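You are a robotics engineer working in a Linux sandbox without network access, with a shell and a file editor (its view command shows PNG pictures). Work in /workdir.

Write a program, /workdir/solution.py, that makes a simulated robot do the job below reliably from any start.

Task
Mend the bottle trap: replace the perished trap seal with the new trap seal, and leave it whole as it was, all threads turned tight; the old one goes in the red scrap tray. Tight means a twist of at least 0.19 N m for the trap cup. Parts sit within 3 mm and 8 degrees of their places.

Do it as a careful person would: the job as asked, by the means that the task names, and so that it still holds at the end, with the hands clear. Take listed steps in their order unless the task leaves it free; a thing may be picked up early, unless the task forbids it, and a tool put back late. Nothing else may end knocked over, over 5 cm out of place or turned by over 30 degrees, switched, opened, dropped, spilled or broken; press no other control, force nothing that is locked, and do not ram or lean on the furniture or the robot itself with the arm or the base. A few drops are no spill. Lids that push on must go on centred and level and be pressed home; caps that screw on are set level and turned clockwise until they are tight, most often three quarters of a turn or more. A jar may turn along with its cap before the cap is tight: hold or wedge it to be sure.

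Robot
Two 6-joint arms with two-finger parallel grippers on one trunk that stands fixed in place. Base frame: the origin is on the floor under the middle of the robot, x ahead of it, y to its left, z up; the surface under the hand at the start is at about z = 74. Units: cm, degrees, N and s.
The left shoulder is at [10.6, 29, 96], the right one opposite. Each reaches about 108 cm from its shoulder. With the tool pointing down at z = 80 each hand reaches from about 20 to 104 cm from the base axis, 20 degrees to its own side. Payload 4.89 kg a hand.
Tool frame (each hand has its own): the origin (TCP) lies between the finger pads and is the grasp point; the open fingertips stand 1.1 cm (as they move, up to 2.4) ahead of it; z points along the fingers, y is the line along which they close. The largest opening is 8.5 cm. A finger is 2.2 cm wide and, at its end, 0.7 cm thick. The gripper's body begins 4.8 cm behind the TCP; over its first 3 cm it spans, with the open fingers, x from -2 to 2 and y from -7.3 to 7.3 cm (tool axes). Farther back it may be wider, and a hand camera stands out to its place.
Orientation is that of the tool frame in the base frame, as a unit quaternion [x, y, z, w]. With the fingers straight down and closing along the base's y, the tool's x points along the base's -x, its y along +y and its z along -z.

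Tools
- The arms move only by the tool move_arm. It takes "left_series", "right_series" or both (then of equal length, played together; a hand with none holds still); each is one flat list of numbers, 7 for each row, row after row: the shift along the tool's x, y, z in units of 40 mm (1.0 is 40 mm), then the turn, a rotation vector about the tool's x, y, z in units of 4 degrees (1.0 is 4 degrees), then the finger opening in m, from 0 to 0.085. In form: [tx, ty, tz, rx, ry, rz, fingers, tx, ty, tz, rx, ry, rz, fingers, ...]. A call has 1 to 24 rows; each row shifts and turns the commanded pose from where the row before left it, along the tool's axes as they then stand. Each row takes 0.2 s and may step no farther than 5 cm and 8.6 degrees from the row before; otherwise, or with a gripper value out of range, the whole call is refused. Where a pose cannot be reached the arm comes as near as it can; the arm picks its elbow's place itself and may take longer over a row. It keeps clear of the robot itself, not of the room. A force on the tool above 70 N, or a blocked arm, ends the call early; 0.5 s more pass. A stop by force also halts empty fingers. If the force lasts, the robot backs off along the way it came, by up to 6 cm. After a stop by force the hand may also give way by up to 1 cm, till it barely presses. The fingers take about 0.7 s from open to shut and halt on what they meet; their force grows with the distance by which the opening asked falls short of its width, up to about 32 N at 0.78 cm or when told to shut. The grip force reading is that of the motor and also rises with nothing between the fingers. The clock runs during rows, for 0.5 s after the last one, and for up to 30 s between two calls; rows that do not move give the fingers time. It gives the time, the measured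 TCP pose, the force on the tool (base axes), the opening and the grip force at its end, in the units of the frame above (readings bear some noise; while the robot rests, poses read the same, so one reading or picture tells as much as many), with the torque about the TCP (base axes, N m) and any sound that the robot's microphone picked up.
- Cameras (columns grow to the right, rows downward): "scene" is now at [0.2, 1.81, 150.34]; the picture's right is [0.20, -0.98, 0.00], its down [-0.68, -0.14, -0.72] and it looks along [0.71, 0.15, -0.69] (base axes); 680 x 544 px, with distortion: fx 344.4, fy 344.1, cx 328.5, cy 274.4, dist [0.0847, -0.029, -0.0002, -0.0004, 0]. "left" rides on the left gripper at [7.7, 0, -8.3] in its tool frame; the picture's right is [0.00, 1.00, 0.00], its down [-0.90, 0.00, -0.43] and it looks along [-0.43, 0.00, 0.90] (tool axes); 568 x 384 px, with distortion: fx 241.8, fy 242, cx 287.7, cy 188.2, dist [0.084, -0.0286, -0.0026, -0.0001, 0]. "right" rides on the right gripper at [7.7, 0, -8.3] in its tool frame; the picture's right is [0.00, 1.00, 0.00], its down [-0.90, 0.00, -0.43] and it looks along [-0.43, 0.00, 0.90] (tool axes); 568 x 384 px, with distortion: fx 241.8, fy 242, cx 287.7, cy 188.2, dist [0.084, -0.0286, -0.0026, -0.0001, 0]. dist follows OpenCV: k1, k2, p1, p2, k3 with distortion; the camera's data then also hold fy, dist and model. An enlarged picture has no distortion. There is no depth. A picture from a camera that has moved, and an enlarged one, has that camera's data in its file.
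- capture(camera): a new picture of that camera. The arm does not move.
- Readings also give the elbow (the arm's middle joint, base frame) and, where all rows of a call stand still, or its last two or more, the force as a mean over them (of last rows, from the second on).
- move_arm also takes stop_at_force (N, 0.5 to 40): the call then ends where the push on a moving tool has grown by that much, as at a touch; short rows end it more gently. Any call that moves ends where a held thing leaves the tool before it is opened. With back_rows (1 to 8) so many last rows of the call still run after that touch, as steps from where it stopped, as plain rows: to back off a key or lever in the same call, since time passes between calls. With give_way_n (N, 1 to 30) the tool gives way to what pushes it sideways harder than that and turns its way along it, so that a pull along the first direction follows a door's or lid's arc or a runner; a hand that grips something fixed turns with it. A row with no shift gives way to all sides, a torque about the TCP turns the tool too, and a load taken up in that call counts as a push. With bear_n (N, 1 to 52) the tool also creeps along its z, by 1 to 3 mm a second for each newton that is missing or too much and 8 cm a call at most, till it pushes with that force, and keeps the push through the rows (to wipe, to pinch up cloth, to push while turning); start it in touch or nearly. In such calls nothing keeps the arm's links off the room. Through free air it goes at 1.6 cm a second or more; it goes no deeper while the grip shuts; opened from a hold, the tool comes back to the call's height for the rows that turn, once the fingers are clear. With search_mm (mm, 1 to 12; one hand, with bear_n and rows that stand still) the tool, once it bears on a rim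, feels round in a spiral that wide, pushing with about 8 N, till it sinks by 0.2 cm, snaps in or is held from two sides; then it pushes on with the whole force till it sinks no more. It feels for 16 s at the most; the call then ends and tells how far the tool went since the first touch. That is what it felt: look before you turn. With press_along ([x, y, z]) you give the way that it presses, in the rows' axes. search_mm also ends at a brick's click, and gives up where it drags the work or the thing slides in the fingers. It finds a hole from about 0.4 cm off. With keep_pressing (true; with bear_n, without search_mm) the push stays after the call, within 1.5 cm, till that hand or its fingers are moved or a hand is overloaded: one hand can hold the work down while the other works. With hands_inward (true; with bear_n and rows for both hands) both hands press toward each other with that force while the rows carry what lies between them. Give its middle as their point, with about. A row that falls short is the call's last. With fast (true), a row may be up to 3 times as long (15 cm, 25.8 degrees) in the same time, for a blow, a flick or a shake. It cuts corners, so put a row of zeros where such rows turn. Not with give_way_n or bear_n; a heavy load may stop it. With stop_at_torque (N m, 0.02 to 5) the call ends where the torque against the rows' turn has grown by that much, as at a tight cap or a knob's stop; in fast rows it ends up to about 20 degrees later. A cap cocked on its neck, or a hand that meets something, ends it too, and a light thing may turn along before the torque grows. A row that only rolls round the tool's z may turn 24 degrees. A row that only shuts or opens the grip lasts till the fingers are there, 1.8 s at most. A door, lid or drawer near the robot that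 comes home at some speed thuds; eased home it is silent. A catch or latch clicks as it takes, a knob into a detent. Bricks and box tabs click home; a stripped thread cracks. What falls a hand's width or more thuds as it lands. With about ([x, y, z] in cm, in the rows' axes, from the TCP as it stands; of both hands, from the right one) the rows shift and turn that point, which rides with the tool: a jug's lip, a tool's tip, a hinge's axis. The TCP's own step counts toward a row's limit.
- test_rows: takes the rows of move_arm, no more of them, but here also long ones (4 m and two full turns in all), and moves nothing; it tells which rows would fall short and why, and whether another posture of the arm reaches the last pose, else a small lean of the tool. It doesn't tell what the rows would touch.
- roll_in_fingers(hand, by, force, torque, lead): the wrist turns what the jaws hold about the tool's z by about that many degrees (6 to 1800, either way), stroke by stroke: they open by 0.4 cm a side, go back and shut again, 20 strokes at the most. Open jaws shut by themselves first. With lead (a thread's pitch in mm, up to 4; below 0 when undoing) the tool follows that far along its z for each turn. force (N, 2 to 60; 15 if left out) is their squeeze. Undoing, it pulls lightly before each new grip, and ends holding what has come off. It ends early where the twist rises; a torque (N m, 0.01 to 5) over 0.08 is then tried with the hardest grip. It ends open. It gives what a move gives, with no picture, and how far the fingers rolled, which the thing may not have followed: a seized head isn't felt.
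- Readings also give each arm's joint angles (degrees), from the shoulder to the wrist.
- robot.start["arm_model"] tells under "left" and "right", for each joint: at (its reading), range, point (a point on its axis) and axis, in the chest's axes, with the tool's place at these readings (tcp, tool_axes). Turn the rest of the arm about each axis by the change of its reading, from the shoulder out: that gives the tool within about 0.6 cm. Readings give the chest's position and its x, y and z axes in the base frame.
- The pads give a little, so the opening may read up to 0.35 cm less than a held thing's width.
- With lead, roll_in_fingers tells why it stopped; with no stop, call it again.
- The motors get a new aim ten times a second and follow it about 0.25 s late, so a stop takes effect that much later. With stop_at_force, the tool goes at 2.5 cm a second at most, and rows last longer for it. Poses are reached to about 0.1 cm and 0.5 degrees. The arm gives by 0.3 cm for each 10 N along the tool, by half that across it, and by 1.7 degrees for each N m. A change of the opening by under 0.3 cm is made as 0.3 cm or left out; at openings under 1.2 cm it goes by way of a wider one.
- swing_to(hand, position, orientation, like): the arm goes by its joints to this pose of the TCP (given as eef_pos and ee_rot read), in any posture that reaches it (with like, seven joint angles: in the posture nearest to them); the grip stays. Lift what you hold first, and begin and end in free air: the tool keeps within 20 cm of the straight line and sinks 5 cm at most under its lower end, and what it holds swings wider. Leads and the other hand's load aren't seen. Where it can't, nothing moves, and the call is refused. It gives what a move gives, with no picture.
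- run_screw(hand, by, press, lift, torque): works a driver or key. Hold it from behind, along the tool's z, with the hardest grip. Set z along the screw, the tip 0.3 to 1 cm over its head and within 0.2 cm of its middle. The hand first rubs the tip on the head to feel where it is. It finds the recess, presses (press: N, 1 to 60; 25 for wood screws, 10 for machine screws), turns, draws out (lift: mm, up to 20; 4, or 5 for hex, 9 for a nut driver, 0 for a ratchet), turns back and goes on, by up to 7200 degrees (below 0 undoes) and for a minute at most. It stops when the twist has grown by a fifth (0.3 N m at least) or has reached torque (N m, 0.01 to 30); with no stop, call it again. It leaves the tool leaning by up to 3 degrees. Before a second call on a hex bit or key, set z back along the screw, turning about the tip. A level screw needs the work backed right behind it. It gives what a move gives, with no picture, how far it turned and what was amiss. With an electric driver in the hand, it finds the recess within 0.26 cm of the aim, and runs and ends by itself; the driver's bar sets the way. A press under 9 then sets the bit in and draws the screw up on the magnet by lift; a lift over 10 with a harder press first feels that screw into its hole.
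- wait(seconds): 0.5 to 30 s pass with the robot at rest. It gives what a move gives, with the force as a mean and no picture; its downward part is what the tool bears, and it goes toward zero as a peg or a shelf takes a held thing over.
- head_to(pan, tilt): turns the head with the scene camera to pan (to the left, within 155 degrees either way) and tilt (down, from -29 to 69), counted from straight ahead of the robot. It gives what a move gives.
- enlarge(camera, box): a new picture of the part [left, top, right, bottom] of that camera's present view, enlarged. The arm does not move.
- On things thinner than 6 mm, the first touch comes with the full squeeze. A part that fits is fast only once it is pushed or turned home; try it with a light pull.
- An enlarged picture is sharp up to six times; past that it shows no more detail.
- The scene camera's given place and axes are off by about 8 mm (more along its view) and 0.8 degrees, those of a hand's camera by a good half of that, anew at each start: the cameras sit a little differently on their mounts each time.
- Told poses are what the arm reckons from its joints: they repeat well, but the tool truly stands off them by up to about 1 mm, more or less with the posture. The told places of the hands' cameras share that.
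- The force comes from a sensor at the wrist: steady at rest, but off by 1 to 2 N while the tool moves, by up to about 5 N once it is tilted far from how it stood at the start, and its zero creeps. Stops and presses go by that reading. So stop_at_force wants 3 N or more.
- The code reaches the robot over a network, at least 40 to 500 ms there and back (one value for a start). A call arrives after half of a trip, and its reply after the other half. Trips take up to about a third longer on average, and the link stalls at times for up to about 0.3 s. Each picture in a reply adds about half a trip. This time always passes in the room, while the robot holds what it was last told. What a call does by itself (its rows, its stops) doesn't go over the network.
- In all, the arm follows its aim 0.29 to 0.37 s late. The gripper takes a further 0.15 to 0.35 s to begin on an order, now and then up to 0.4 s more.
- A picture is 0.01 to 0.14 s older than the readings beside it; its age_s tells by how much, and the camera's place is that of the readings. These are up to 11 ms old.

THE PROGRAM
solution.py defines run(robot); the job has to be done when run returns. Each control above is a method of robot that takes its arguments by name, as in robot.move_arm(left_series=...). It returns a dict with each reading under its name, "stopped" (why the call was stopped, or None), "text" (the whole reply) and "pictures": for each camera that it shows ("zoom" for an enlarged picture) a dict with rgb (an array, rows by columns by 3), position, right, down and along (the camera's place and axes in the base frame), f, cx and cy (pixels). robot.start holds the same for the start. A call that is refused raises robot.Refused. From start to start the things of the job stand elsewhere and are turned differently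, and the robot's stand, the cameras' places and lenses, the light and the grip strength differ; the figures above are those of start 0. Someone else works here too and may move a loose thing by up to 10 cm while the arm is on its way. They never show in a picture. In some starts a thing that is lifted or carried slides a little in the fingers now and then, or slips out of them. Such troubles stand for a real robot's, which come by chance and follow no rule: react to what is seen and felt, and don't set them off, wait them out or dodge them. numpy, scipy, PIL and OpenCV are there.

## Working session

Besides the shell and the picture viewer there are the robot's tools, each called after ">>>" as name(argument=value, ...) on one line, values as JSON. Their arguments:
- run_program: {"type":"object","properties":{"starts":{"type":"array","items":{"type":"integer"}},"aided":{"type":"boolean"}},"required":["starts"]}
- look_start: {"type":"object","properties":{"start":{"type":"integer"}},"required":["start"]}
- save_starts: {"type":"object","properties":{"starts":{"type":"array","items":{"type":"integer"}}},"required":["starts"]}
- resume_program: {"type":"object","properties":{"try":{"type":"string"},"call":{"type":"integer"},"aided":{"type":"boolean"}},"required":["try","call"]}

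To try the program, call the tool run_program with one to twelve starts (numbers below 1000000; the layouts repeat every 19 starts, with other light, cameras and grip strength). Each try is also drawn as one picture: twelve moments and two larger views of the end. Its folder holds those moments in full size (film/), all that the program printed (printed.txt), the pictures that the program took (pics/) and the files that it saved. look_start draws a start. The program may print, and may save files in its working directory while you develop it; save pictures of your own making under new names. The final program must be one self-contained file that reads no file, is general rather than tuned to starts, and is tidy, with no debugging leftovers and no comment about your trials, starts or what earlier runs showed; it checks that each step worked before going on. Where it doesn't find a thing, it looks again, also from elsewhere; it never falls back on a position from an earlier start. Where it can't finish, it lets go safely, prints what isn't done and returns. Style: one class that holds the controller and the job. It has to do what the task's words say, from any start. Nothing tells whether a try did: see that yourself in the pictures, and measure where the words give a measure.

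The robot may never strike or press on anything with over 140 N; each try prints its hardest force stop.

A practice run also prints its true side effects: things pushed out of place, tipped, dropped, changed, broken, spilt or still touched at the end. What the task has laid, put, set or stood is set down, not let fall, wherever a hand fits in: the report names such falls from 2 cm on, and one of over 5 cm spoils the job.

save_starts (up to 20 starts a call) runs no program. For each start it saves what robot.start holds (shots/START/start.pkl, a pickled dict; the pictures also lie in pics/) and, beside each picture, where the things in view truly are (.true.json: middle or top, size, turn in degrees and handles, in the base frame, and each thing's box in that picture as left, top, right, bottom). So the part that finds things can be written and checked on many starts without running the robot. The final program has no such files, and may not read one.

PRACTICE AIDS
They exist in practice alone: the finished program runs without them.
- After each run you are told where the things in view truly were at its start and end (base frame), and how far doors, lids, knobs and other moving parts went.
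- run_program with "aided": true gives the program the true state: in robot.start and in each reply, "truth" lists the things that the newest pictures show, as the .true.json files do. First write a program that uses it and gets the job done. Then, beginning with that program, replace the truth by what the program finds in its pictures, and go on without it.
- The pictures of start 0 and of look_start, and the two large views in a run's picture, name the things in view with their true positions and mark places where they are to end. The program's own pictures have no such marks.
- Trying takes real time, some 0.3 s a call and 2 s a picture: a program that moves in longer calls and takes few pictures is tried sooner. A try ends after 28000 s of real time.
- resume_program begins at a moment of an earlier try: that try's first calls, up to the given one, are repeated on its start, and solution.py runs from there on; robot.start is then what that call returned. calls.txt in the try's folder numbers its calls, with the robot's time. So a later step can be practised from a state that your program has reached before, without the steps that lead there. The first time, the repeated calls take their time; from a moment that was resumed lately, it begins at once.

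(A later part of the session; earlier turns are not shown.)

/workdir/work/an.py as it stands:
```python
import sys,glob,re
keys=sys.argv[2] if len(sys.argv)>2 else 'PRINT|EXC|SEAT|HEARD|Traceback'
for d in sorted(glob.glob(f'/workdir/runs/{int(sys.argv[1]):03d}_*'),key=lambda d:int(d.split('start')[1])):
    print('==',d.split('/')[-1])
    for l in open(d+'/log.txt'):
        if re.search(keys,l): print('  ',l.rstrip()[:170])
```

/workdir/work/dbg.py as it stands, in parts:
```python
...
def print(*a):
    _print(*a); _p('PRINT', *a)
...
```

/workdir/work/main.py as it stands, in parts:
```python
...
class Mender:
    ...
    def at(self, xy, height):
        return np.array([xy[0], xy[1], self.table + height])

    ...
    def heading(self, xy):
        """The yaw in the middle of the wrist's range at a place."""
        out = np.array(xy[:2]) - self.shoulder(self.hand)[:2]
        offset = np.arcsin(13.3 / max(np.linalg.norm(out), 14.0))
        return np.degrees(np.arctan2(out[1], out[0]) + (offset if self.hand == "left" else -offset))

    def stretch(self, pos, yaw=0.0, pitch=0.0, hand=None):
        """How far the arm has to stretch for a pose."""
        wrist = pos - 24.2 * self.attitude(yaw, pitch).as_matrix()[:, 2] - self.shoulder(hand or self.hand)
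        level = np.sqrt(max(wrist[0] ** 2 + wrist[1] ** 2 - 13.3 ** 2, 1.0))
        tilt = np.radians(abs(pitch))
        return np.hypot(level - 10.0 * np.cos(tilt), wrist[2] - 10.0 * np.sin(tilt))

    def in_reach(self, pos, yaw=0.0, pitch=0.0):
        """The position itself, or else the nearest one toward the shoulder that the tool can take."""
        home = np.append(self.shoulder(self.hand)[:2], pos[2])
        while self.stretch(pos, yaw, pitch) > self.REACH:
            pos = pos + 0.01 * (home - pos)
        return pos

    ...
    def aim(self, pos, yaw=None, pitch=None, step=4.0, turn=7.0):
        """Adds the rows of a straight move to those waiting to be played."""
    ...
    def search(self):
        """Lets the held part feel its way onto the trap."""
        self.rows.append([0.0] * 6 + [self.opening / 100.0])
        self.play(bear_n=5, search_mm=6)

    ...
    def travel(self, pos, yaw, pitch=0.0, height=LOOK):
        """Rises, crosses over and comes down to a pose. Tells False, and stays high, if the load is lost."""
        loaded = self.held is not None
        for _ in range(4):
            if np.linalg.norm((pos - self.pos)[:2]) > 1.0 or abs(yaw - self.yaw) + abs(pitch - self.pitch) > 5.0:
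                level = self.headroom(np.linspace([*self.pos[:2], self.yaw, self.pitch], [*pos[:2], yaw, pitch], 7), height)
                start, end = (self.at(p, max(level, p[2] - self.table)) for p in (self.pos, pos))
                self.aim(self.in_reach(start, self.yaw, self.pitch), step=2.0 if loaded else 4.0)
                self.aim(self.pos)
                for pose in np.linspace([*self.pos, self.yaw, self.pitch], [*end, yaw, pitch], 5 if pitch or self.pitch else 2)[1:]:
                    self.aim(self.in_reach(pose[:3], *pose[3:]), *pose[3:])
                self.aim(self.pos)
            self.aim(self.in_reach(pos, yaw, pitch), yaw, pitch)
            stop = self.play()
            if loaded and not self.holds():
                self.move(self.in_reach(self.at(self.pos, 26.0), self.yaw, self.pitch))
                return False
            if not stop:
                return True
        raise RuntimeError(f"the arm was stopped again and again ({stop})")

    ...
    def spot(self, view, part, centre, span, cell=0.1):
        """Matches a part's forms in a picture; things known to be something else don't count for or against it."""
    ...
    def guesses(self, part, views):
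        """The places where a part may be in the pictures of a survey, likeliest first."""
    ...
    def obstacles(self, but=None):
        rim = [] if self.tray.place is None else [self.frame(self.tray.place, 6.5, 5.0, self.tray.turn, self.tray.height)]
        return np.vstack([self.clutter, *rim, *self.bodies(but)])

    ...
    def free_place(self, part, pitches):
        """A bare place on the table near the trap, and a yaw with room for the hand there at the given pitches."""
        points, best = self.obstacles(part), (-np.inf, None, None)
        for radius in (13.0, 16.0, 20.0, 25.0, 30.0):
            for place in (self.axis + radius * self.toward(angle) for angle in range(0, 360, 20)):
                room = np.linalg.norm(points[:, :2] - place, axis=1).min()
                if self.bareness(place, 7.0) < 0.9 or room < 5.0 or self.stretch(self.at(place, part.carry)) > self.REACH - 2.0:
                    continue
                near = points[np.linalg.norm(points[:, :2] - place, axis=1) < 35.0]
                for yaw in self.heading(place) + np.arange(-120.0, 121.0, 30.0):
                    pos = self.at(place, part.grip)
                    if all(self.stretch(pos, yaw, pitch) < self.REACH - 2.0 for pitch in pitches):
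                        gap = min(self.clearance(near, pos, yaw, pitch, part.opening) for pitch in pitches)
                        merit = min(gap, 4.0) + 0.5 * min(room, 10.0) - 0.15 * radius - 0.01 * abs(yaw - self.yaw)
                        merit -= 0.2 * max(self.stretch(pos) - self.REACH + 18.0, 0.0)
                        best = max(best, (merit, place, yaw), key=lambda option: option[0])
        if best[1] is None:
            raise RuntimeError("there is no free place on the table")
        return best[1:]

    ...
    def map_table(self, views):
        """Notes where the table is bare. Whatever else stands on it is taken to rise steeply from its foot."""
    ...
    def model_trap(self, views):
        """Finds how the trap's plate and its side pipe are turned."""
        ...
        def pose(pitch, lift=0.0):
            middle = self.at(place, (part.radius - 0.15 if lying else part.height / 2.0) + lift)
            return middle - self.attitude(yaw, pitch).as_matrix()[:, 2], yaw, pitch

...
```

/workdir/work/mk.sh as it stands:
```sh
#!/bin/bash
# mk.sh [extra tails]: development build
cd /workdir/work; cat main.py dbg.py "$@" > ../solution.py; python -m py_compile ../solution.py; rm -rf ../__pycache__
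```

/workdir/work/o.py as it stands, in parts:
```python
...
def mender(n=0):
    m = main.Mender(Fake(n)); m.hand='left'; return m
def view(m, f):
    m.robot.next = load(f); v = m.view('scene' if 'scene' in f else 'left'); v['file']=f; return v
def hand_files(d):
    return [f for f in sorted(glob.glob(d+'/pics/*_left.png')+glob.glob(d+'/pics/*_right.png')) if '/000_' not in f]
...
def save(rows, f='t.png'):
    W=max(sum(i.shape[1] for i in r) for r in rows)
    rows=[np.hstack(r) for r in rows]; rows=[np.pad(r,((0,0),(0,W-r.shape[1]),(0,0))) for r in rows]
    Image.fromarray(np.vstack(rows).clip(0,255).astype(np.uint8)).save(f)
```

```bash
cd /workdir; head -60 runs/068_start176/log.txt | cut -c1-220; python work/an.py 68 'SEAT new|SEAT sieve|TWIST|EXC|HEARD' | tr '\n' ' ' | sed 's/==/\n==/g' | cut -c1-260
```

```text
         spot cup [ 0.84 63.1  10.4 ] None first 0.84 rest 0.00
         spot cup [ 0.69 63.8  10.3 ] None first 0.69 rest 0.00
         spot cup [ 0.64 63.7   9.7 ] None first 0.64 rest 0.00
         spot cup [ 0.7  63.6   9.61] None first 0.70 rest 0.00
         spot cup [ 0.73 63.9  10.31] None first 0.73 rest 0.00
         spot cup [ 0.8  63.1  10.31] None first 0.80 rest 0.00
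  34.9 sight cup [60.5 10. ] -> True [63.49 10.04] None bias [-0.29  0.36]
   ERR cup [-0.01  0.04] z 84.7 tilt 0
  44.4 probe -> 14.08 
  62.2 guesses scrap tray views -> ([ 66.77 -16.58]) 
  62.2 guesses new seal views -> ([72.76 -1.47]) 
  62.2 find_trap -> None left axis [63.47  9.98] table 74.05 clutter 1751 pipe [ 7.39 -8.81] tray [ 66.77 -16.58] seal [72.76 -1.47]
 127.1 unscrew -> None h 13.55 w 5.38 ff 21.6 yaw 93
 127.1 free_place cup (0.00) -> ([48.44  4.51] 92.13) 
   HEARD 130.5 ['heard: thud, thud']
   STOP 130.5 stopped in row 13 (left hand): the held thing left the tool; the commanded pose is now the measured  0.35 at [-15.09  -5.38  12.7 ]
PRINT The cup slipped from the fingers.
   HEARD 132.0 ['heard: thud, thud']
 132.0 lower [48.44  4.51 78.25] 92.13 0.00 -> False h 26.00 w 0.00 ff 17.7 yaw 92
 143.6 probe -> 13.47 
         spot cup [ 0.26 58.58  6.  ] 90 first 0.21 rest 0.26
         spot cup [ 0.26 57.48 11.6 ] 90 first 0.21 rest 0.26
         spot cup [ 0.21 59.38  8.1 ] 90 first 0.18 rest 0.21
 151.6 sight cup [48.38  4.6 ] -> False [48.38  4.6 ] None bias [-0.29  0.36]
 168.4 guesses cup views -> ([84.18  7.67] [81.02  0.6 ] [82.61 26.39] [83.71 35.44]) 
         spot cup [ 0.41 85.88 13.67] 90 first 0.36 rest 0.41
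         spot cup [ 0.47 85.18  0.07] 150 first 0.43 rest 0.47
         spot cup [ 0.52 85.68 -0.53] 170 first 0.48 rest 0.52
 178.2 sight cup [84.18  7.67] -> False [48.38  4.6 ] None bias [-0.29  0.36]
         spot cup [ 0.46 85.22 -1.  ] 170 first 0.45 rest 0.46
         spot cup [ 0.56 84.82 -0.1 ] 170 first 0.52 rest 0.56
         spot cup [ 0.47 86.12 -1.4 ] 140 first 0.38 rest 0.47
 186.2 sight cup [81.02  0.6 ] -> False [48.38  4.6 ] None bias [-0.29  0.36]
         spot cup [ 0.4  87.01 34.59] 90 first 0.34 rest 0.40
         spot cup [ 0.48 87.01 37.29] 20 first 0.39 rest 0.48
         spot cup [ 0.4  85.51 17.69] 90 first 0.26 rest 0.40
 195.2 sight cup [82.61 26.39] -> False [48.38  4.6 ] None bias [-0.29  0.36]
         spot cup [ 0.44 93.81 42.04] 40 first 0.41 rest 0.44
         spot cup [ 0.56 87.31 37.74] 10 first 0.40 rest 0.56
         spot cup [ 0.53 88.71 37.64] 0 first 0.42 rest 0.53
 203.3 sight cup [83.71 35.44] -> False [48.38  4.6 ] None bias [-0.29  0.36]
         spot cup [ 0.49 27.04  8.46] None first 0.49 rest 0.47
         spot cup [ 0.27 24.74 24.06] 90 first 0.26 rest 0.27
         spot cup [ 0.39 25.64  4.46] 90 first 0.35 rest 0.39
 213.9 sight cup [28.54 13.06] -> False [48.38  4.6 ] None bias [-0.29  0.36]
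         spot cup [ 0.27 60.68  7.8 ] 90 first 0.21 rest 0.27
         spot cup [ 0.27 59.28 13.  ] 90 first 0.21 rest 0.27
         spot cup [ 0.27 62.38 15.1 ] 0 first 0.21 rest 0.27
 223.0 sight cup [60.08 15.2 ] -> False [48.38  4.6 ] None bias [-0.29  0.36]
 256.9 guesses cup views -> ([81.46 -0.11] [81.23 35.98] [26.88 33.23] [82.4  15.21]) 
         spot cup [ 0.47 86.06 -1.41] 140 first 0.39 rest 0.47
         spot cup [ 0.54 84.86 -0.21] 170 first 0.50 rest 0.54
         spot cup [ 0.45 85.26 -1.11] 170 first 0.43 rest 0.45
 268.6 sight cup [81.46 -0.11] -> False [48.38  4.6 ] None bias [-0.29  0.36]
         spot cup [ 0.42 86.03 28.08] 90 first 0.39 rest 0.42
         spot cup [ 0.5  85.53 36.18] 90 first 0.49 rest 0.50
         spot cup [ 0.53 88.33 37.78] 0 first 0.42 rest 0.53
 278.1 sight cup [81.23 35.98] -> False [48.38  4.6 ] None bias [-0.29  0.36]
         spot cup [ 0.4  26.18 43.63] 90 first 0.32 rest 0.40
         spot cup [ 0.28 24.18 44.23] 90 first 0.20 rest 0.28

== 068_start172       SEAT new seal [-0.09  0.09  9.2 ] tilt 0       SEAT sieve [ 0.01  0.09 11.5 ] tilt 0       TWIST 0.34 
== 068_start173       SEAT new seal [0.08 0.01 9.2 ] tilt 0       SEAT sieve [-0.02 -0.09 11.5 ] tilt 0       TWIST 0.34 
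== 068_start174       SEAT new seal [0.02 0.03 9.2 ] tilt 0       SEAT sieve [ 0.02 -0.07 11.5 ] tilt 0       TWIST 0.33 
== 068_start175       SEAT new seal [-0.03 -0.04  9.2 ] tilt 0       SEAT sieve [-0.13 -0.04 11.5 ] tilt 0       TWIST 0.33 
== 068_start176       HEARD 130.5 ['heard: thud, thud']       HEARD 132.0 ['heard: thud, thud'] 
== 068_start177       SEAT new seal [-0.06 -0.08  9.2 ] tilt 0       SEAT sieve [-0.06 -0.18 11.5 ] tilt 0       TWIST 0.34 
== 068_start178       SEAT new seal [-0.01 -0.02  9.2 ] tilt 0       SEAT sieve [-0.11 -0.12 11.5 ] tilt 0       TWIST 0.34 
== 068_start179       SEAT new seal [-0.01  0.04  9.2 ] tilt 0       SEAT sieve [-0.01 -0.06 11.5 ] tilt 0       TWIST 0.31 
== 068_start180       SEAT new seal [ 0.01 -0.02  9.2 ] tilt 0       SEAT sieve [-0.09 -0.02 11.5 ] tilt 0       TWIST 0.32 
== 068_start181       SEAT new seal [0.01 0.07 9.2 ] tilt 0       SEAT sieve [ 0.11  0.07 11.5 ] tilt 0       TWIST 0.36 
== 068_start182       SEAT new seal [ 0.01 -0.03  9.2 ] tilt 0       SEAT sieve [ 0.01 -0.13 11.5 ] tilt 0       TWIST 0.36 
== 068_start183       SEAT new seal [-0.11 -0.07  9.2 ] tilt 0       SEAT sieve [ 0.09 -0.07 11.5 ] tilt 0       TWIST 0.33 
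```

View /workdir/runs/068_start176/film.png

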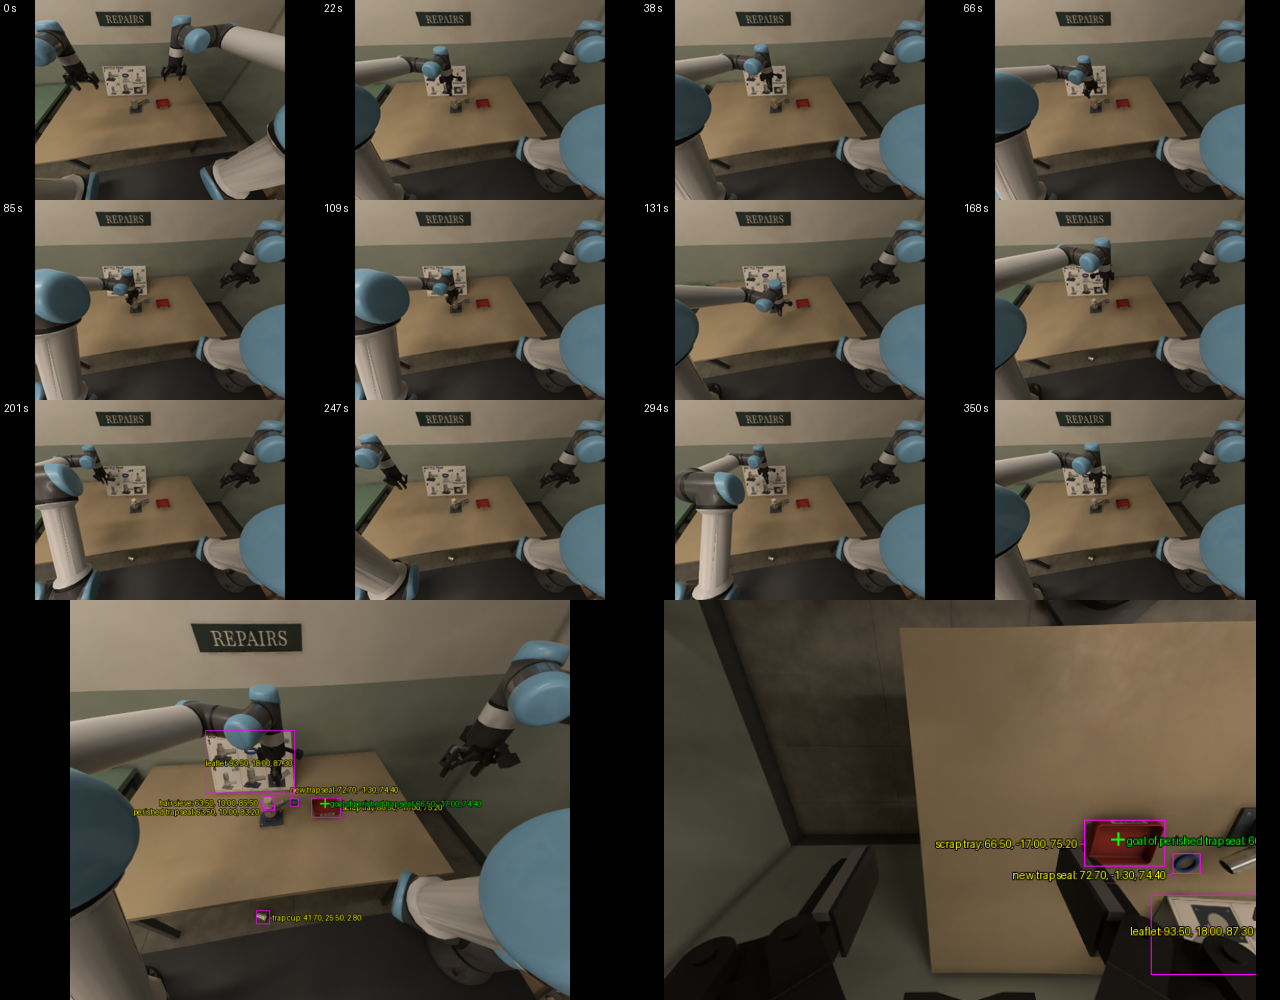

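```bash
cd /workdir; cat > work/sl.py <<'EOF'
import glob,re,sys,numpy as np
for d in sorted(glob.glob('/workdir/runs/0[4-9]*')):
    n=int(d.split('/')[-1][:3])
    if n not in (47,48,56) and n<67: continue
    try: L=open(d+'/log.txt').read().split('\n')
    except: continue
    axis=None
    for i,l in enumerate(L):
        m=re.search(r'find_trap.*axis \[\s*([-\d.]+)\s+([-\d.]+)',l)
        if m: axis=np.array([float(m[1]),float(m[2])])
        m=re.search(r'PRINT The (.*) slipped',l)
        if m:
            name=m[1]; at=None
            for k in range(i-1,max(i-5,0),-1):
                s=re.search(r'STOP.*row (\d+).*at \[\s*([-\d.]+)\s+([-\d.]+)\s+([-\d.]+)',L[k])
                if s: at=np.array([float(x) for x in s.groups()]); break
            nxt=None
            for k in range(i+1,len(L)):
                s=re.search(r'sight '+name+r'.*-> True \[\s*([-\d.]+)\s+([-\d.]+)\s*\] (\S+)',L[k])
                if s: nxt=(np.array([float(s[1]),float(s[2])])-axis).round(0),s[3][:5]; break
                if re.search('slipped|SEAT '+name,L[k]) and name in L[k]: break
            if name=='old seal' and at is not None and np.hypot(*at[1:3])<0.5: continue
            print(d.split('/')[-1],name,'row,at',at,'found',nxt)
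EOF
python work/sl.py
```

```text
047_start101 cup row,at None found (array([-16.,   6.]), 'None')
047_start102 cup row,at None found (array([ -8., -14.]), 'None')
047_start105 cup row,at None found (array([-15.,   6.]), 'None')
047_start109 cup row,at None found (array([-20.,  -4.]), '20')
048_start113 old seal row,at None found None
048_start114 old seal row,at None found None
048_start114 old seal row,at None found None
048_start114 cup row,at None found (array([-15.,  -5.]), 'None')
048_start117 old seal row,at None found None
048_start118 cup row,at None found (array([-15.,  -9.]), '20')
056_start148 old seal row,at None found (array([-16., -11.]), 'None')
056_start148 cup row,at [  6.   -15.25   5.57  14.31] found (array([-14.,   7.]), 'None')
056_start148 cup row,at [  6.   -14.52   6.53  14.76] found (array([-15.,   6.]), 'None')
056_start154 new seal row,at [ 1.    1.2  -1.36 14.61] found None
056_start154 new seal row,at [ 2.    0.02 -0.04 14.29] found (array([13., -1.]), 'None')
056_start157 new seal row,at [ 1.    1.45  1.05 14.37] found (array([-12.,  10.]), 'None')
056_start157 new seal row,at [  5.   -10.74   9.55  10.73] found (array([-12.,  10.]), 'None')
067_start163 cup row,at [ 6.   -2.04  0.71 21.49] found (array([-15.,   6.]), 'None')
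067_start163 cup row,at [  8.   -15.08   5.67  19.23] found (array([-13.,   2.]), '110')
067_start163 cup row,at [  6.   -13.27   1.72  15.4 ] found (array([-16.,   9.]), 'None')
068_start176 cup row,at [ 13.   -15.09  -5.38  12.7 ] found None
068_start179 new seal row,at [ 7.   -5.56 12.12 15.57] found (array([-4., 12.]), 'None')
068_start179 cup row,at [  6.   -15.11  -5.26  15.27] found (array([-16.,   1.]), '100')
068_start179 cup row,at [  6.   -16.03   1.25  14.35] found (array([-22., -17.]), '120')
068_start182 new seal row,at [  7.    -6.13 -12.79  14.87] found (array([ -9., -16.]), 'None')
```

```bash
cd /workdir; cat work/o.py; ls runs/068_start176/pics | head -20; grep -h "free_place" runs/06[78]_*/log.txt | head -50
```

```text
"""offline harness for main.py"""
from off import load, glob, json
import numpy as np, cv2, importlib, pickle
from PIL import Image
import main
np.set_printoptions(precision=2, suppress=True, linewidth=200)
class Fake:
    def __init__(s, n=0): s.start = pickle.load(open(f'../shots/{n%19}/start.pkl','rb')); s.next=None
    def capture(s, camera): return {'pictures': {camera: s.next}}
def mender(n=0):
    m = main.Mender(Fake(n)); m.hand='left'; return m
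def view(m, f):
    m.robot.next = load(f); v = m.view('scene' if 'scene' in f else 'left'); v['file']=f; return v
def hand_files(d):
    return [f for f in sorted(glob.glob(d+'/pics/*_left.png')+glob.glob(d+'/pics/*_right.png')) if '/000_' not in f]
def toprgb(m, v, c, h, span=6, cell=0.05):
    g=m.grid(c,span,cell); return np.dstack([m.overhead(v, v['rgb'][...,k].astype(np.float32), g, h, 0) for k in range(3)])
def topmask(m, v, key, c, h, span=6, cell=0.05):
    g=m.grid(c,span,cell); return np.dstack([m.overhead(v, v[key], g, h, 0.5)*255]*3)
def save(rows, f='t.png'):
    W=max(sum(i.shape[1] for i in r) for r in rows)
    rows=[np.hstack(r) for r in rows]; rows=[np.pad(r,((0,0),(0,W-r.shape[1]),(0,0))) for r in rows]
    Image.fromarray(np.vstack(rows).clip(0,255).astype(np.uint8)).save(f)
000_left.json
000_left.png
000_right.json
000_right.png
000_scene.json
000_scene.png
001_scene.json
001_scene.png
006_left.json
006_left.png
008_left.json
008_left.png
010_left.json
010_left.png
014_left.json
014_left.png
016_left.json
016_left.png
018_left.json
018_left.png
 171.6 free_place cup (0.00) -> ([48.45  9.53] 97.00) 
 201.6 free_place sieve (0.00) -> ([71.48 28.86] 90.15) 
 122.2 free_place cup (0.00) -> ([63.46 14.53] 106.49) 
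 149.1 free_place sieve (0.00) -> ([75.72 35.76] 125.83) 
 123.3 free_place cup (0.00) -> ([43.43 10.48] 132.58) 
 149.9 free_place sieve (0.00) -> ([39.67 -1.83] 125.31) 
 127.1 free_place cup (0.00) -> ([48.42  5.49] 126.17) 
 164.6 free_place cup (0.00) -> ([48.42  5.49] 126.17) 
 190.9 free_place sieve (0.00) -> ([44.66 -6.82] 117.56) 
 456.9 free_place cup (-45.00 45.00) -> ([48.42 -5.45] 117.00) 
 118.8 free_place cup (0.00) -> ([58.42 -0.44] 146.93) 
 144.7 free_place sieve (0.00) -> ([54.66 11.87] 157.35) 
 250.1 free_place new seal (-15.00) -> ([65.46 -8.83] 137.89) 
 119.8 free_place cup (0.00) -> ([57.54  5.02] 121.39) 
 146.2 free_place sieve (0.00) -> ([ 61.04 -16.63] 132.08) 
 178.4 free_place cup (0.00) -> ([53.44 14.52] 103.96) 
 204.0 free_place sieve (0.00) -> ([71.25 35.75] 126.24) 
 131.5 free_place cup (0.00) -> ([53.43 10.57] 127.12) 
 158.4 free_place sieve (0.00) -> ([49.68 -1.75] 119.74) 
 142.0 free_place cup (0.00) -> ([51.18 -5.22] 145.94) 
 172.0 free_place sieve (0.00) -> ([48.12 17.92] 134.43) 
 132.8 free_place cup (0.00) -> ([53.51 14.58] 104.05) 
 160.8 free_place sieve (0.00) -> ([76.54 33.91] 94.26) 
 128.7 free_place cup (0.00) -> ([58.46  9.5 ] 100.67) 
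 156.4 free_place sieve (0.00) -> ([76.28 30.73] 121.66) 
 126.6 free_place cup (0.00) -> ([63.43 14.51] 106.47) 
 152.7 free_place sieve (0.00) -> ([66.21 30.26] 91.49) 
 121.1 free_place cup (0.00) -> ([43.46 10.38] 132.52) 
 147.0 free_place sieve (0.00) -> ([39.7  -1.93] 125.22) 
 126.9 free_place cup (0.00) -> ([48.48  4.52] 92.14) 
 154.2 free_place sieve (0.00) -> ([60.74 25.75] 56.92) 
 140.8 free_place cup (0.00) -> ([63.44 -5.4 ] 141.24) 
 170.0 free_place sieve (0.00) -> ([59.68  6.91] 151.78) 
 141.7 free_place cup (0.00) -> ([57.53 15.04] 105.58) 
 170.8 free_place sieve (0.00) -> ([76.3 30.8] 121.70) 
 127.1 free_place cup (0.00) -> ([48.44  4.51] 92.13) 
 144.1 free_place cup (0.00) -> ([58.52 15.55] 106.37) 
 174.3 free_place sieve (0.00) -> ([76.34 25.84] 117.70) 
 123.1 free_place cup (0.00) -> ([43.19 12.87] 134.31) 
 150.7 free_place sieve (0.00) -> ([ 50.51 -13.84] 137.70) 
 126.0 free_place cup (0.00) -> ([48.47  9.49] 96.97) 
 152.2 free_place sieve (0.00) -> ([71.51 28.82] 90.11) 
 415.0 free_place cup (-45.00 45.00) -> ([47.51 14.96] -77.50) 
 468.9 free_place cup (-45.00 45.00) -> ([48.47  9.49] -53.03) 
 517.5 free_place cup (-45.00 45.00) -> ([48.47 20.43] 79.30) 
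 149.9 free_place cup (0.00) -> ([63.46 14.55] 106.51) 
 181.0 free_place sieve (0.00) -> ([75.71 35.78] 125.85) 
 125.4 free_place cup (0.00) -> ([43.45 10.41] 132.53) 
 152.9 free_place sieve (0.00) -> ([39.69 -1.91] 125.25) 
 149.1 free_place cup (0.00) -> ([48.46  5.5 ] 126.18) 
```

```bash
cd /workdir/work; cat > bm.py <<'EOF'
from o import *
import re,sys
def setup(d):
    L=open(d+'/log.txt').read()
    n=int(d.split('start')[1]); m=mender(n)
    s=re.search(r'find_trap -> None (\w+) axis \[\s*([-\d.]+)\s+([-\d.]+)',L)
    m.hand=s[1]; m.axis=np.array([float(s[2]),float(s[3])]); m.yaw=m.heading(m.axis)+110; m.pitch=0; m.opening=0
    views=[view(m,f) for f in hand_files(d)[:6]]
    m.map_table(views); m.model_trap(views)
    for part in (m.tray, m.new_seal):
        for place in m.guesses(part, views)[:1]:
            found = [m.spot(v, part, place, 2.0, 0.25)[:, 0] for v in views]
            part.place, part.turn = place, part.forms[sum(found).argmax()][2]
    return m
if __name__=='__main__':
    ims=[]
    for d in sorted(glob.glob('../runs/068_*')):
        m=setup(d)
        m.held=m.cup; m.top=13.5; c,yc=m.free_place(m.cup,[0.0]); m.cup.place=c; m.held=m.sieve; m.top=11.8; s,ys=m.free_place(m.sieve,[0.0])
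        im=np.dstack([m.bare*160.0]*3); im=cv2.resize(im,None,fx=3,fy=3,interpolation=cv2.INTER_NEAREST)
        px=lambda p:(int((p[1]-m.axis[1]+55.5)*3),int((p[0]-m.axis[0]+55.5)*3))
        for p,col,r in ((m.axis,(255,255,255),14),(c,(0,255,0),8),(s,(255,255,0),7),(m.tray.place,(255,0,0),16),(m.new_seal.place,(0,0,255),7)): cv2.circle(im,px(p),r,col,2)
        ims.append(np.pad(im[::-1,::-1],((2,2),(2,2),(0,0)),constant_values=255))
        xs=m.floor[...,0][m.bare]; ys_=m.floor[...,1][m.bare]
        print(d[-3:],m.hand,m.axis,'x',xs.min().round(),xs.max().round(),'y',ys_.min().round(),ys_.max().round(),'cup',c.round(),round(yc),'sieve',s.round(),round(ys))
    save([ims[:4],ims[4:8],ims[8:]])
EOF
python bm.py
```

```text
172 right [58.49  4.91] x 22.0 91.0 y -50.0 60.0 cup [43. 10.] 133 sieve [40. -2.] 125
173 left [63.52  9.99] x 29.0 102.0 y -45.0 65.0 cup [48.  5.] 92 sieve [61. 26.] 87
174 right [78.48  0.07] x 42.0 114.0 y -55.0 55.0 cup [63. -5.] 141 sieve [60.  7.] 122
175 left [73.53 15.04] x 38.0 116.0 y -40.0 70.0 cup [58. 15.] 106 sieve [76. 31.] 92
176 left [63.47  9.98] x 28.0 97.0 y -45.0 65.0 cup [48.  5.] 92 sieve [61. 26.] 87
177 left [73.56 10.08] x 39.0 112.0 y -45.0 65.0 cup [59. 16.] 106 sieve [71. 26.] 87
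178 right [58.51  0.02] x 23.0 92.0 y -55.0 55.0 cup [43. 13.] 134 sieve [ 51. -14.] 138
179 left [63.51 14.96] x 29.0 105.0 y -40.0 70.0 cup [48.  9.] 97 sieve [72. 29.] 90
180 left [78.49 20.02] x 43.0 116.0 y -35.0 75.0 cup [63. 15.] 107 sieve [76. 36.] 96
181 right [58.49  4.93] x 23.0 91.0 y -50.0 60.0 cup [43. 10.] 133 sieve [40. -2.] 125
182 right [63.49  0.03] x 28.0 99.0 y -55.0 55.0 cup [48.  6.] 126 sieve [45. -7.] 118
183 right [73.51  5.07] x 38.0 108.0 y -50.0 60.0 cup [58. -0.] 147 sieve [55. 12.] 127
```

View /workdir/work/t.png

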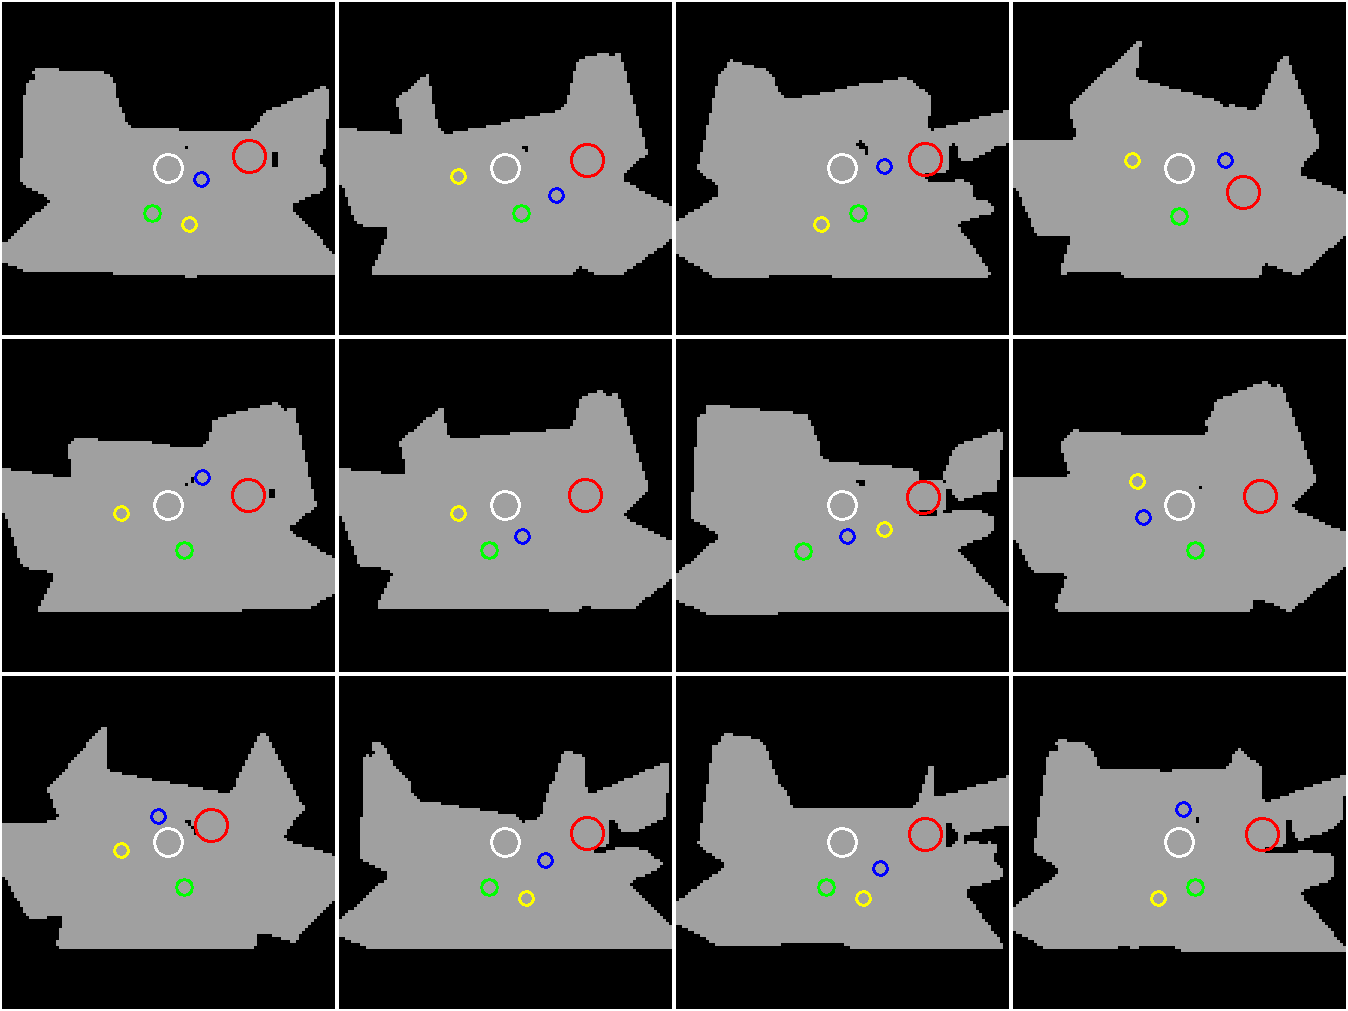

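```bash
cd /workdir/work; cp main.py main_v68.py; python - <<'EOF'
s=open('main.py').read()
old='''        """A bare place on the table near the trap, and a yaw with room for the hand there at the given pitches."""
        points, best = self.obstacles(part), (-np.inf, None, None)
'''
new='''        """A bare place near the trap and away from the table's edge, and a yaw with room for the hand at the given pitches."""
        points, edge, best = self.obstacles(part), self.floor[self.bare, 0].min(), (-np.inf, None, None)
'''
assert old in s; s=s.replace(old,new)
old='''                        merit -= 0.2 * max(self.stretch(pos) - self.REACH + 18.0, 0.0)
'''
new='''                        merit += 0.15 * min(place[0] - edge, 30.0) - 0.2 * max(self.stretch(pos) - self.REACH + 18.0, 0.0)
'''
assert old in s; s=s.replace(old,new)
old='''        loaded = self.held is not None
        for _ in range(4):'''
new='''        loaded = self.held is not None
        step = 2.0 if loaded else 4.0
        for _ in range(4):'''
assert old in s; s=s.replace(old,new)
old='''self.aim(self.in_reach(start, self.yaw, self.pitch), step=2.0 if loaded else 4.0)'''
new='''self.aim(self.in_reach(start, self.yaw, self.pitch), step=step)'''
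assert old in s; s=s.replace(old,new)
old='''self.aim(self.in_reach(pose[:3], *pose[3:]), *pose[3:])'''
new='''self.aim(self.in_reach(pose[:3], *pose[3:]), *pose[3:], step)'''
assert old in s; s=s.replace(old,new)
open('main.py','w').write(s)
EOF
sed -i "s#for d in sorted(glob.glob('../runs/068_\*')):#for d in sorted(glob.glob('../runs/06[78]_*'))[:20]:#; s#save(\[ims\[:4\],ims\[4:8\],ims\[8:\]\])#save([ims[k:k+5] for k in range(0,20,5)])#" bm.py; python bm.py
```

```text
160 left [63.48 15.  ] x 27.0 99.0 y -40.0 70.0 cup [71. 29.] 90 sieve [55.  1.] 92
161 left [78.5 20. ] x 42.0 118.0 y -35.0 75.0 cup [76. 36.] 126 sieve [66. 10.] 103
162 right [58.46  5.01] x 23.0 90.0 y -50.0 60.0 cup [43. 10.] 133 sieve [56. 21.] 132
163 right [63.46  0.02] x 28.0 100.0 y -54.0 55.0 cup [48.  5.] 126 sieve [61. 16.] 127
164 right [73.46  5.03] x 33.0 109.0 y -50.0 60.0 cup [65. -9.] 138 sieve [57.  5.] 121
165 right [73.54  5.02] x 39.0 110.0 y -50.0 60.0 cup [58.  5.] 121 sieve [ 61. -17.] 132
166 left [68.47 19.99] x 32.0 110.0 y -35.0 75.0 cup [71. 36.] 126 sieve [60.  6.] 98
167 right [68.47  5.09] x 33.0 104.0 y -50.0 60.0 cup [53. 11.] 127 sieve [53. -0.] 119
168 right [63.44  5.06] x 28.0 98.0 y -50.0 60.0 cup [55. -9.] 141 sieve [61. 21.] 130
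169 left [68.54 20.06] x 34.0 111.0 y -35.0 75.0 cup [77. 34.] 94 sieve [65. 40.] 101
170 left [73.5  14.97] x 38.0 118.0 y -40.0 70.0 cup [76. 31.] 122 sieve [58.  9.] 101
171 left [78.47 19.98] x 43.0 123.0 y -35.0 75.0 cup [74. 45.] 103 sieve [70.  6.] 101
172 right [58.49  4.91] x 22.0 91.0 y -50.0 60.0 cup [43. 10.] 133 sieve [56. 21.] 132
173 left [63.52  9.99] x 29.0 102.0 y -45.0 65.0 cup [61. 26.] 57 sieve [48.  5.] 92
174 right [78.48  0.07] x 42.0 114.0 y -55.0 55.0 cup [63. -5.] 141 sieve [ 68. -17.] 130
175 left [73.53 15.04] x 38.0 116.0 y -40.0 70.0 cup [76. 31.] 122 sieve [64. 32.] 124
176 left [63.47  9.98] x 28.0 97.0 y -45.0 65.0 cup [66. 26.] 117 sieve [55. -4.] 89
177 left [73.56 10.08] x 39.0 112.0 y -45.0 65.0 cup [76. 26.] 118 sieve [61. 20.] 82
178 right [58.51  0.02] x 23.0 92.0 y -55.0 55.0 cup [56. 16.] 129 sieve [ 51. -14.] 138
179 left [63.51 14.96] x 29.0 105.0 y -40.0 70.0 cup [72. 29.] 90 sieve [56.  1.] 92
```

View /workdir/work/t.png

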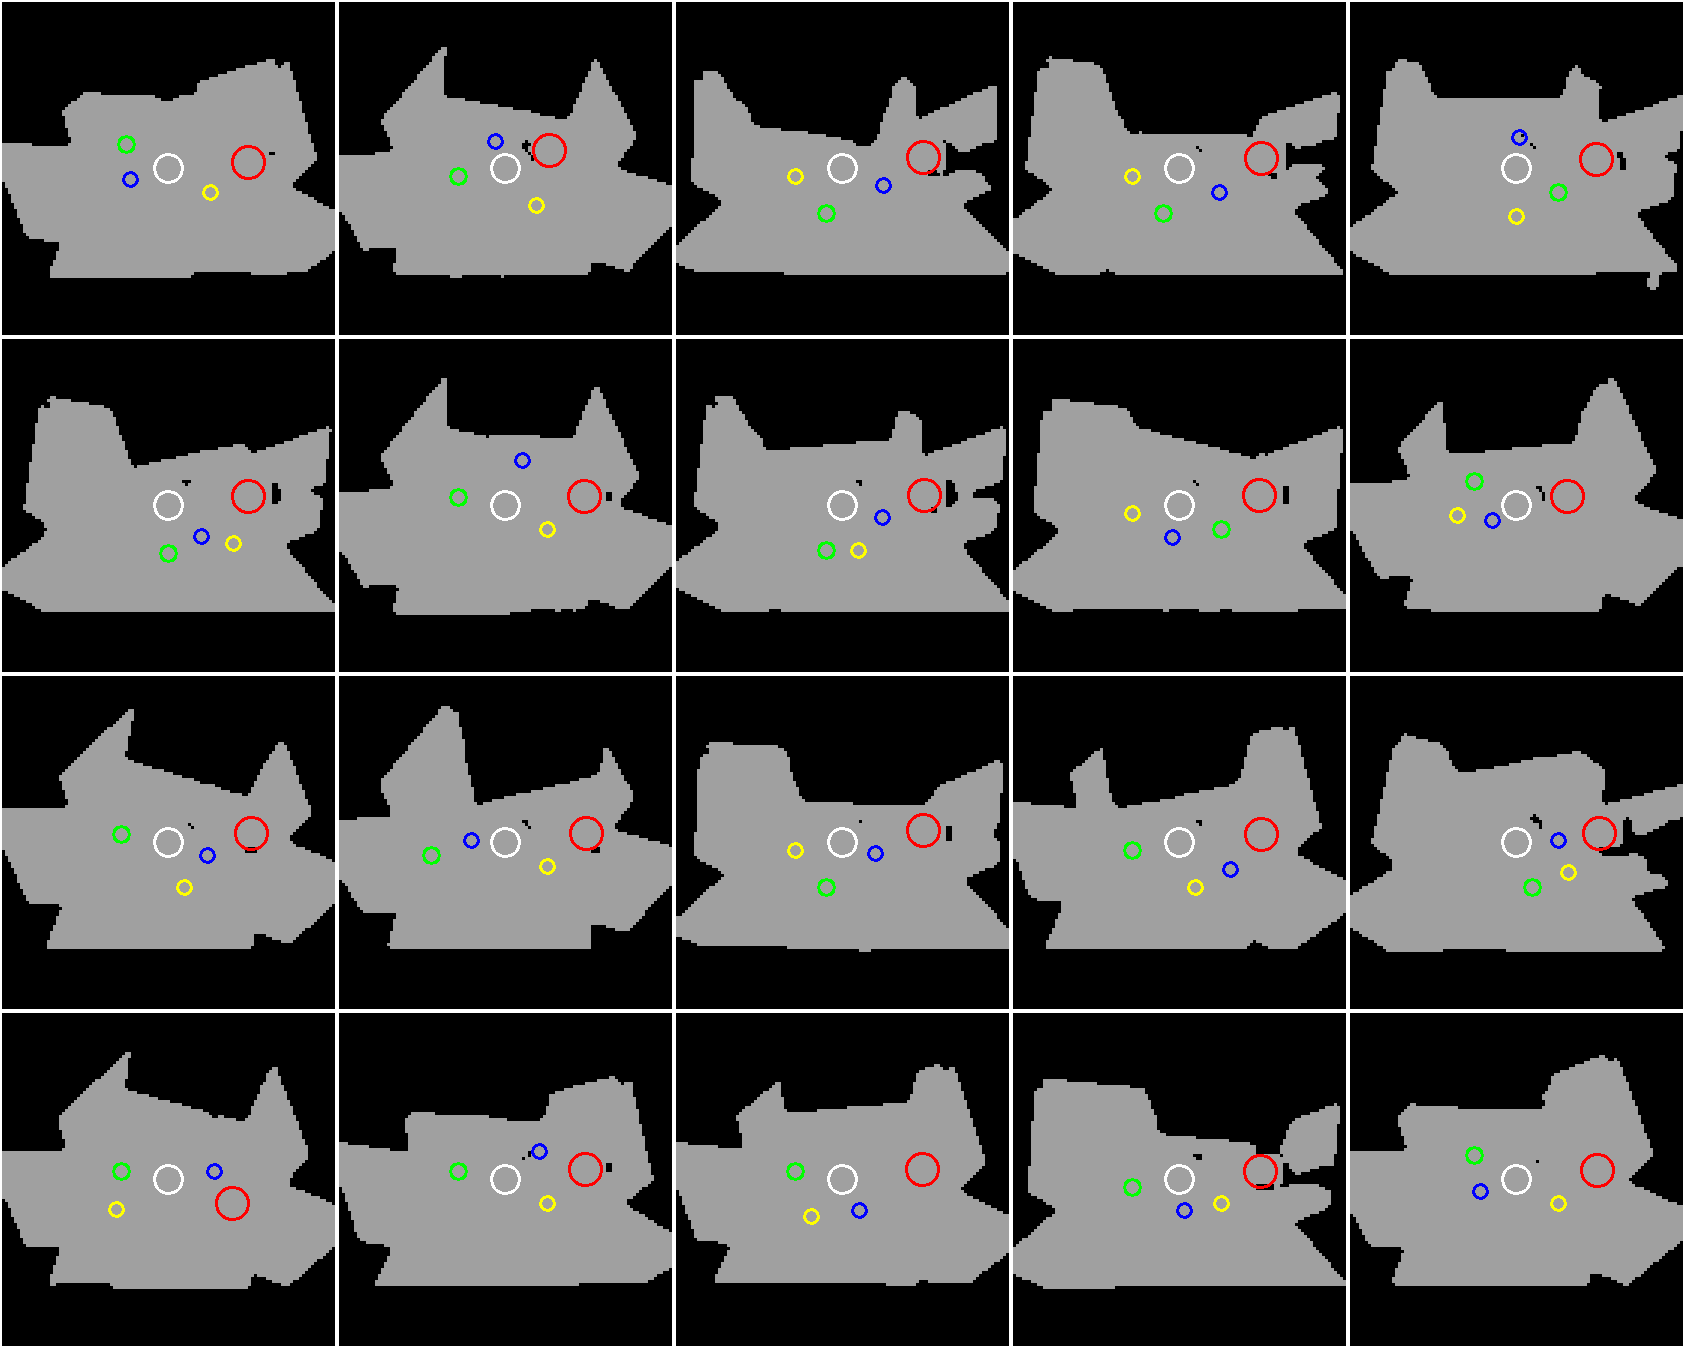

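```bash
cd /workdir/work; ./mk.sh
```

```text
(no output)
```

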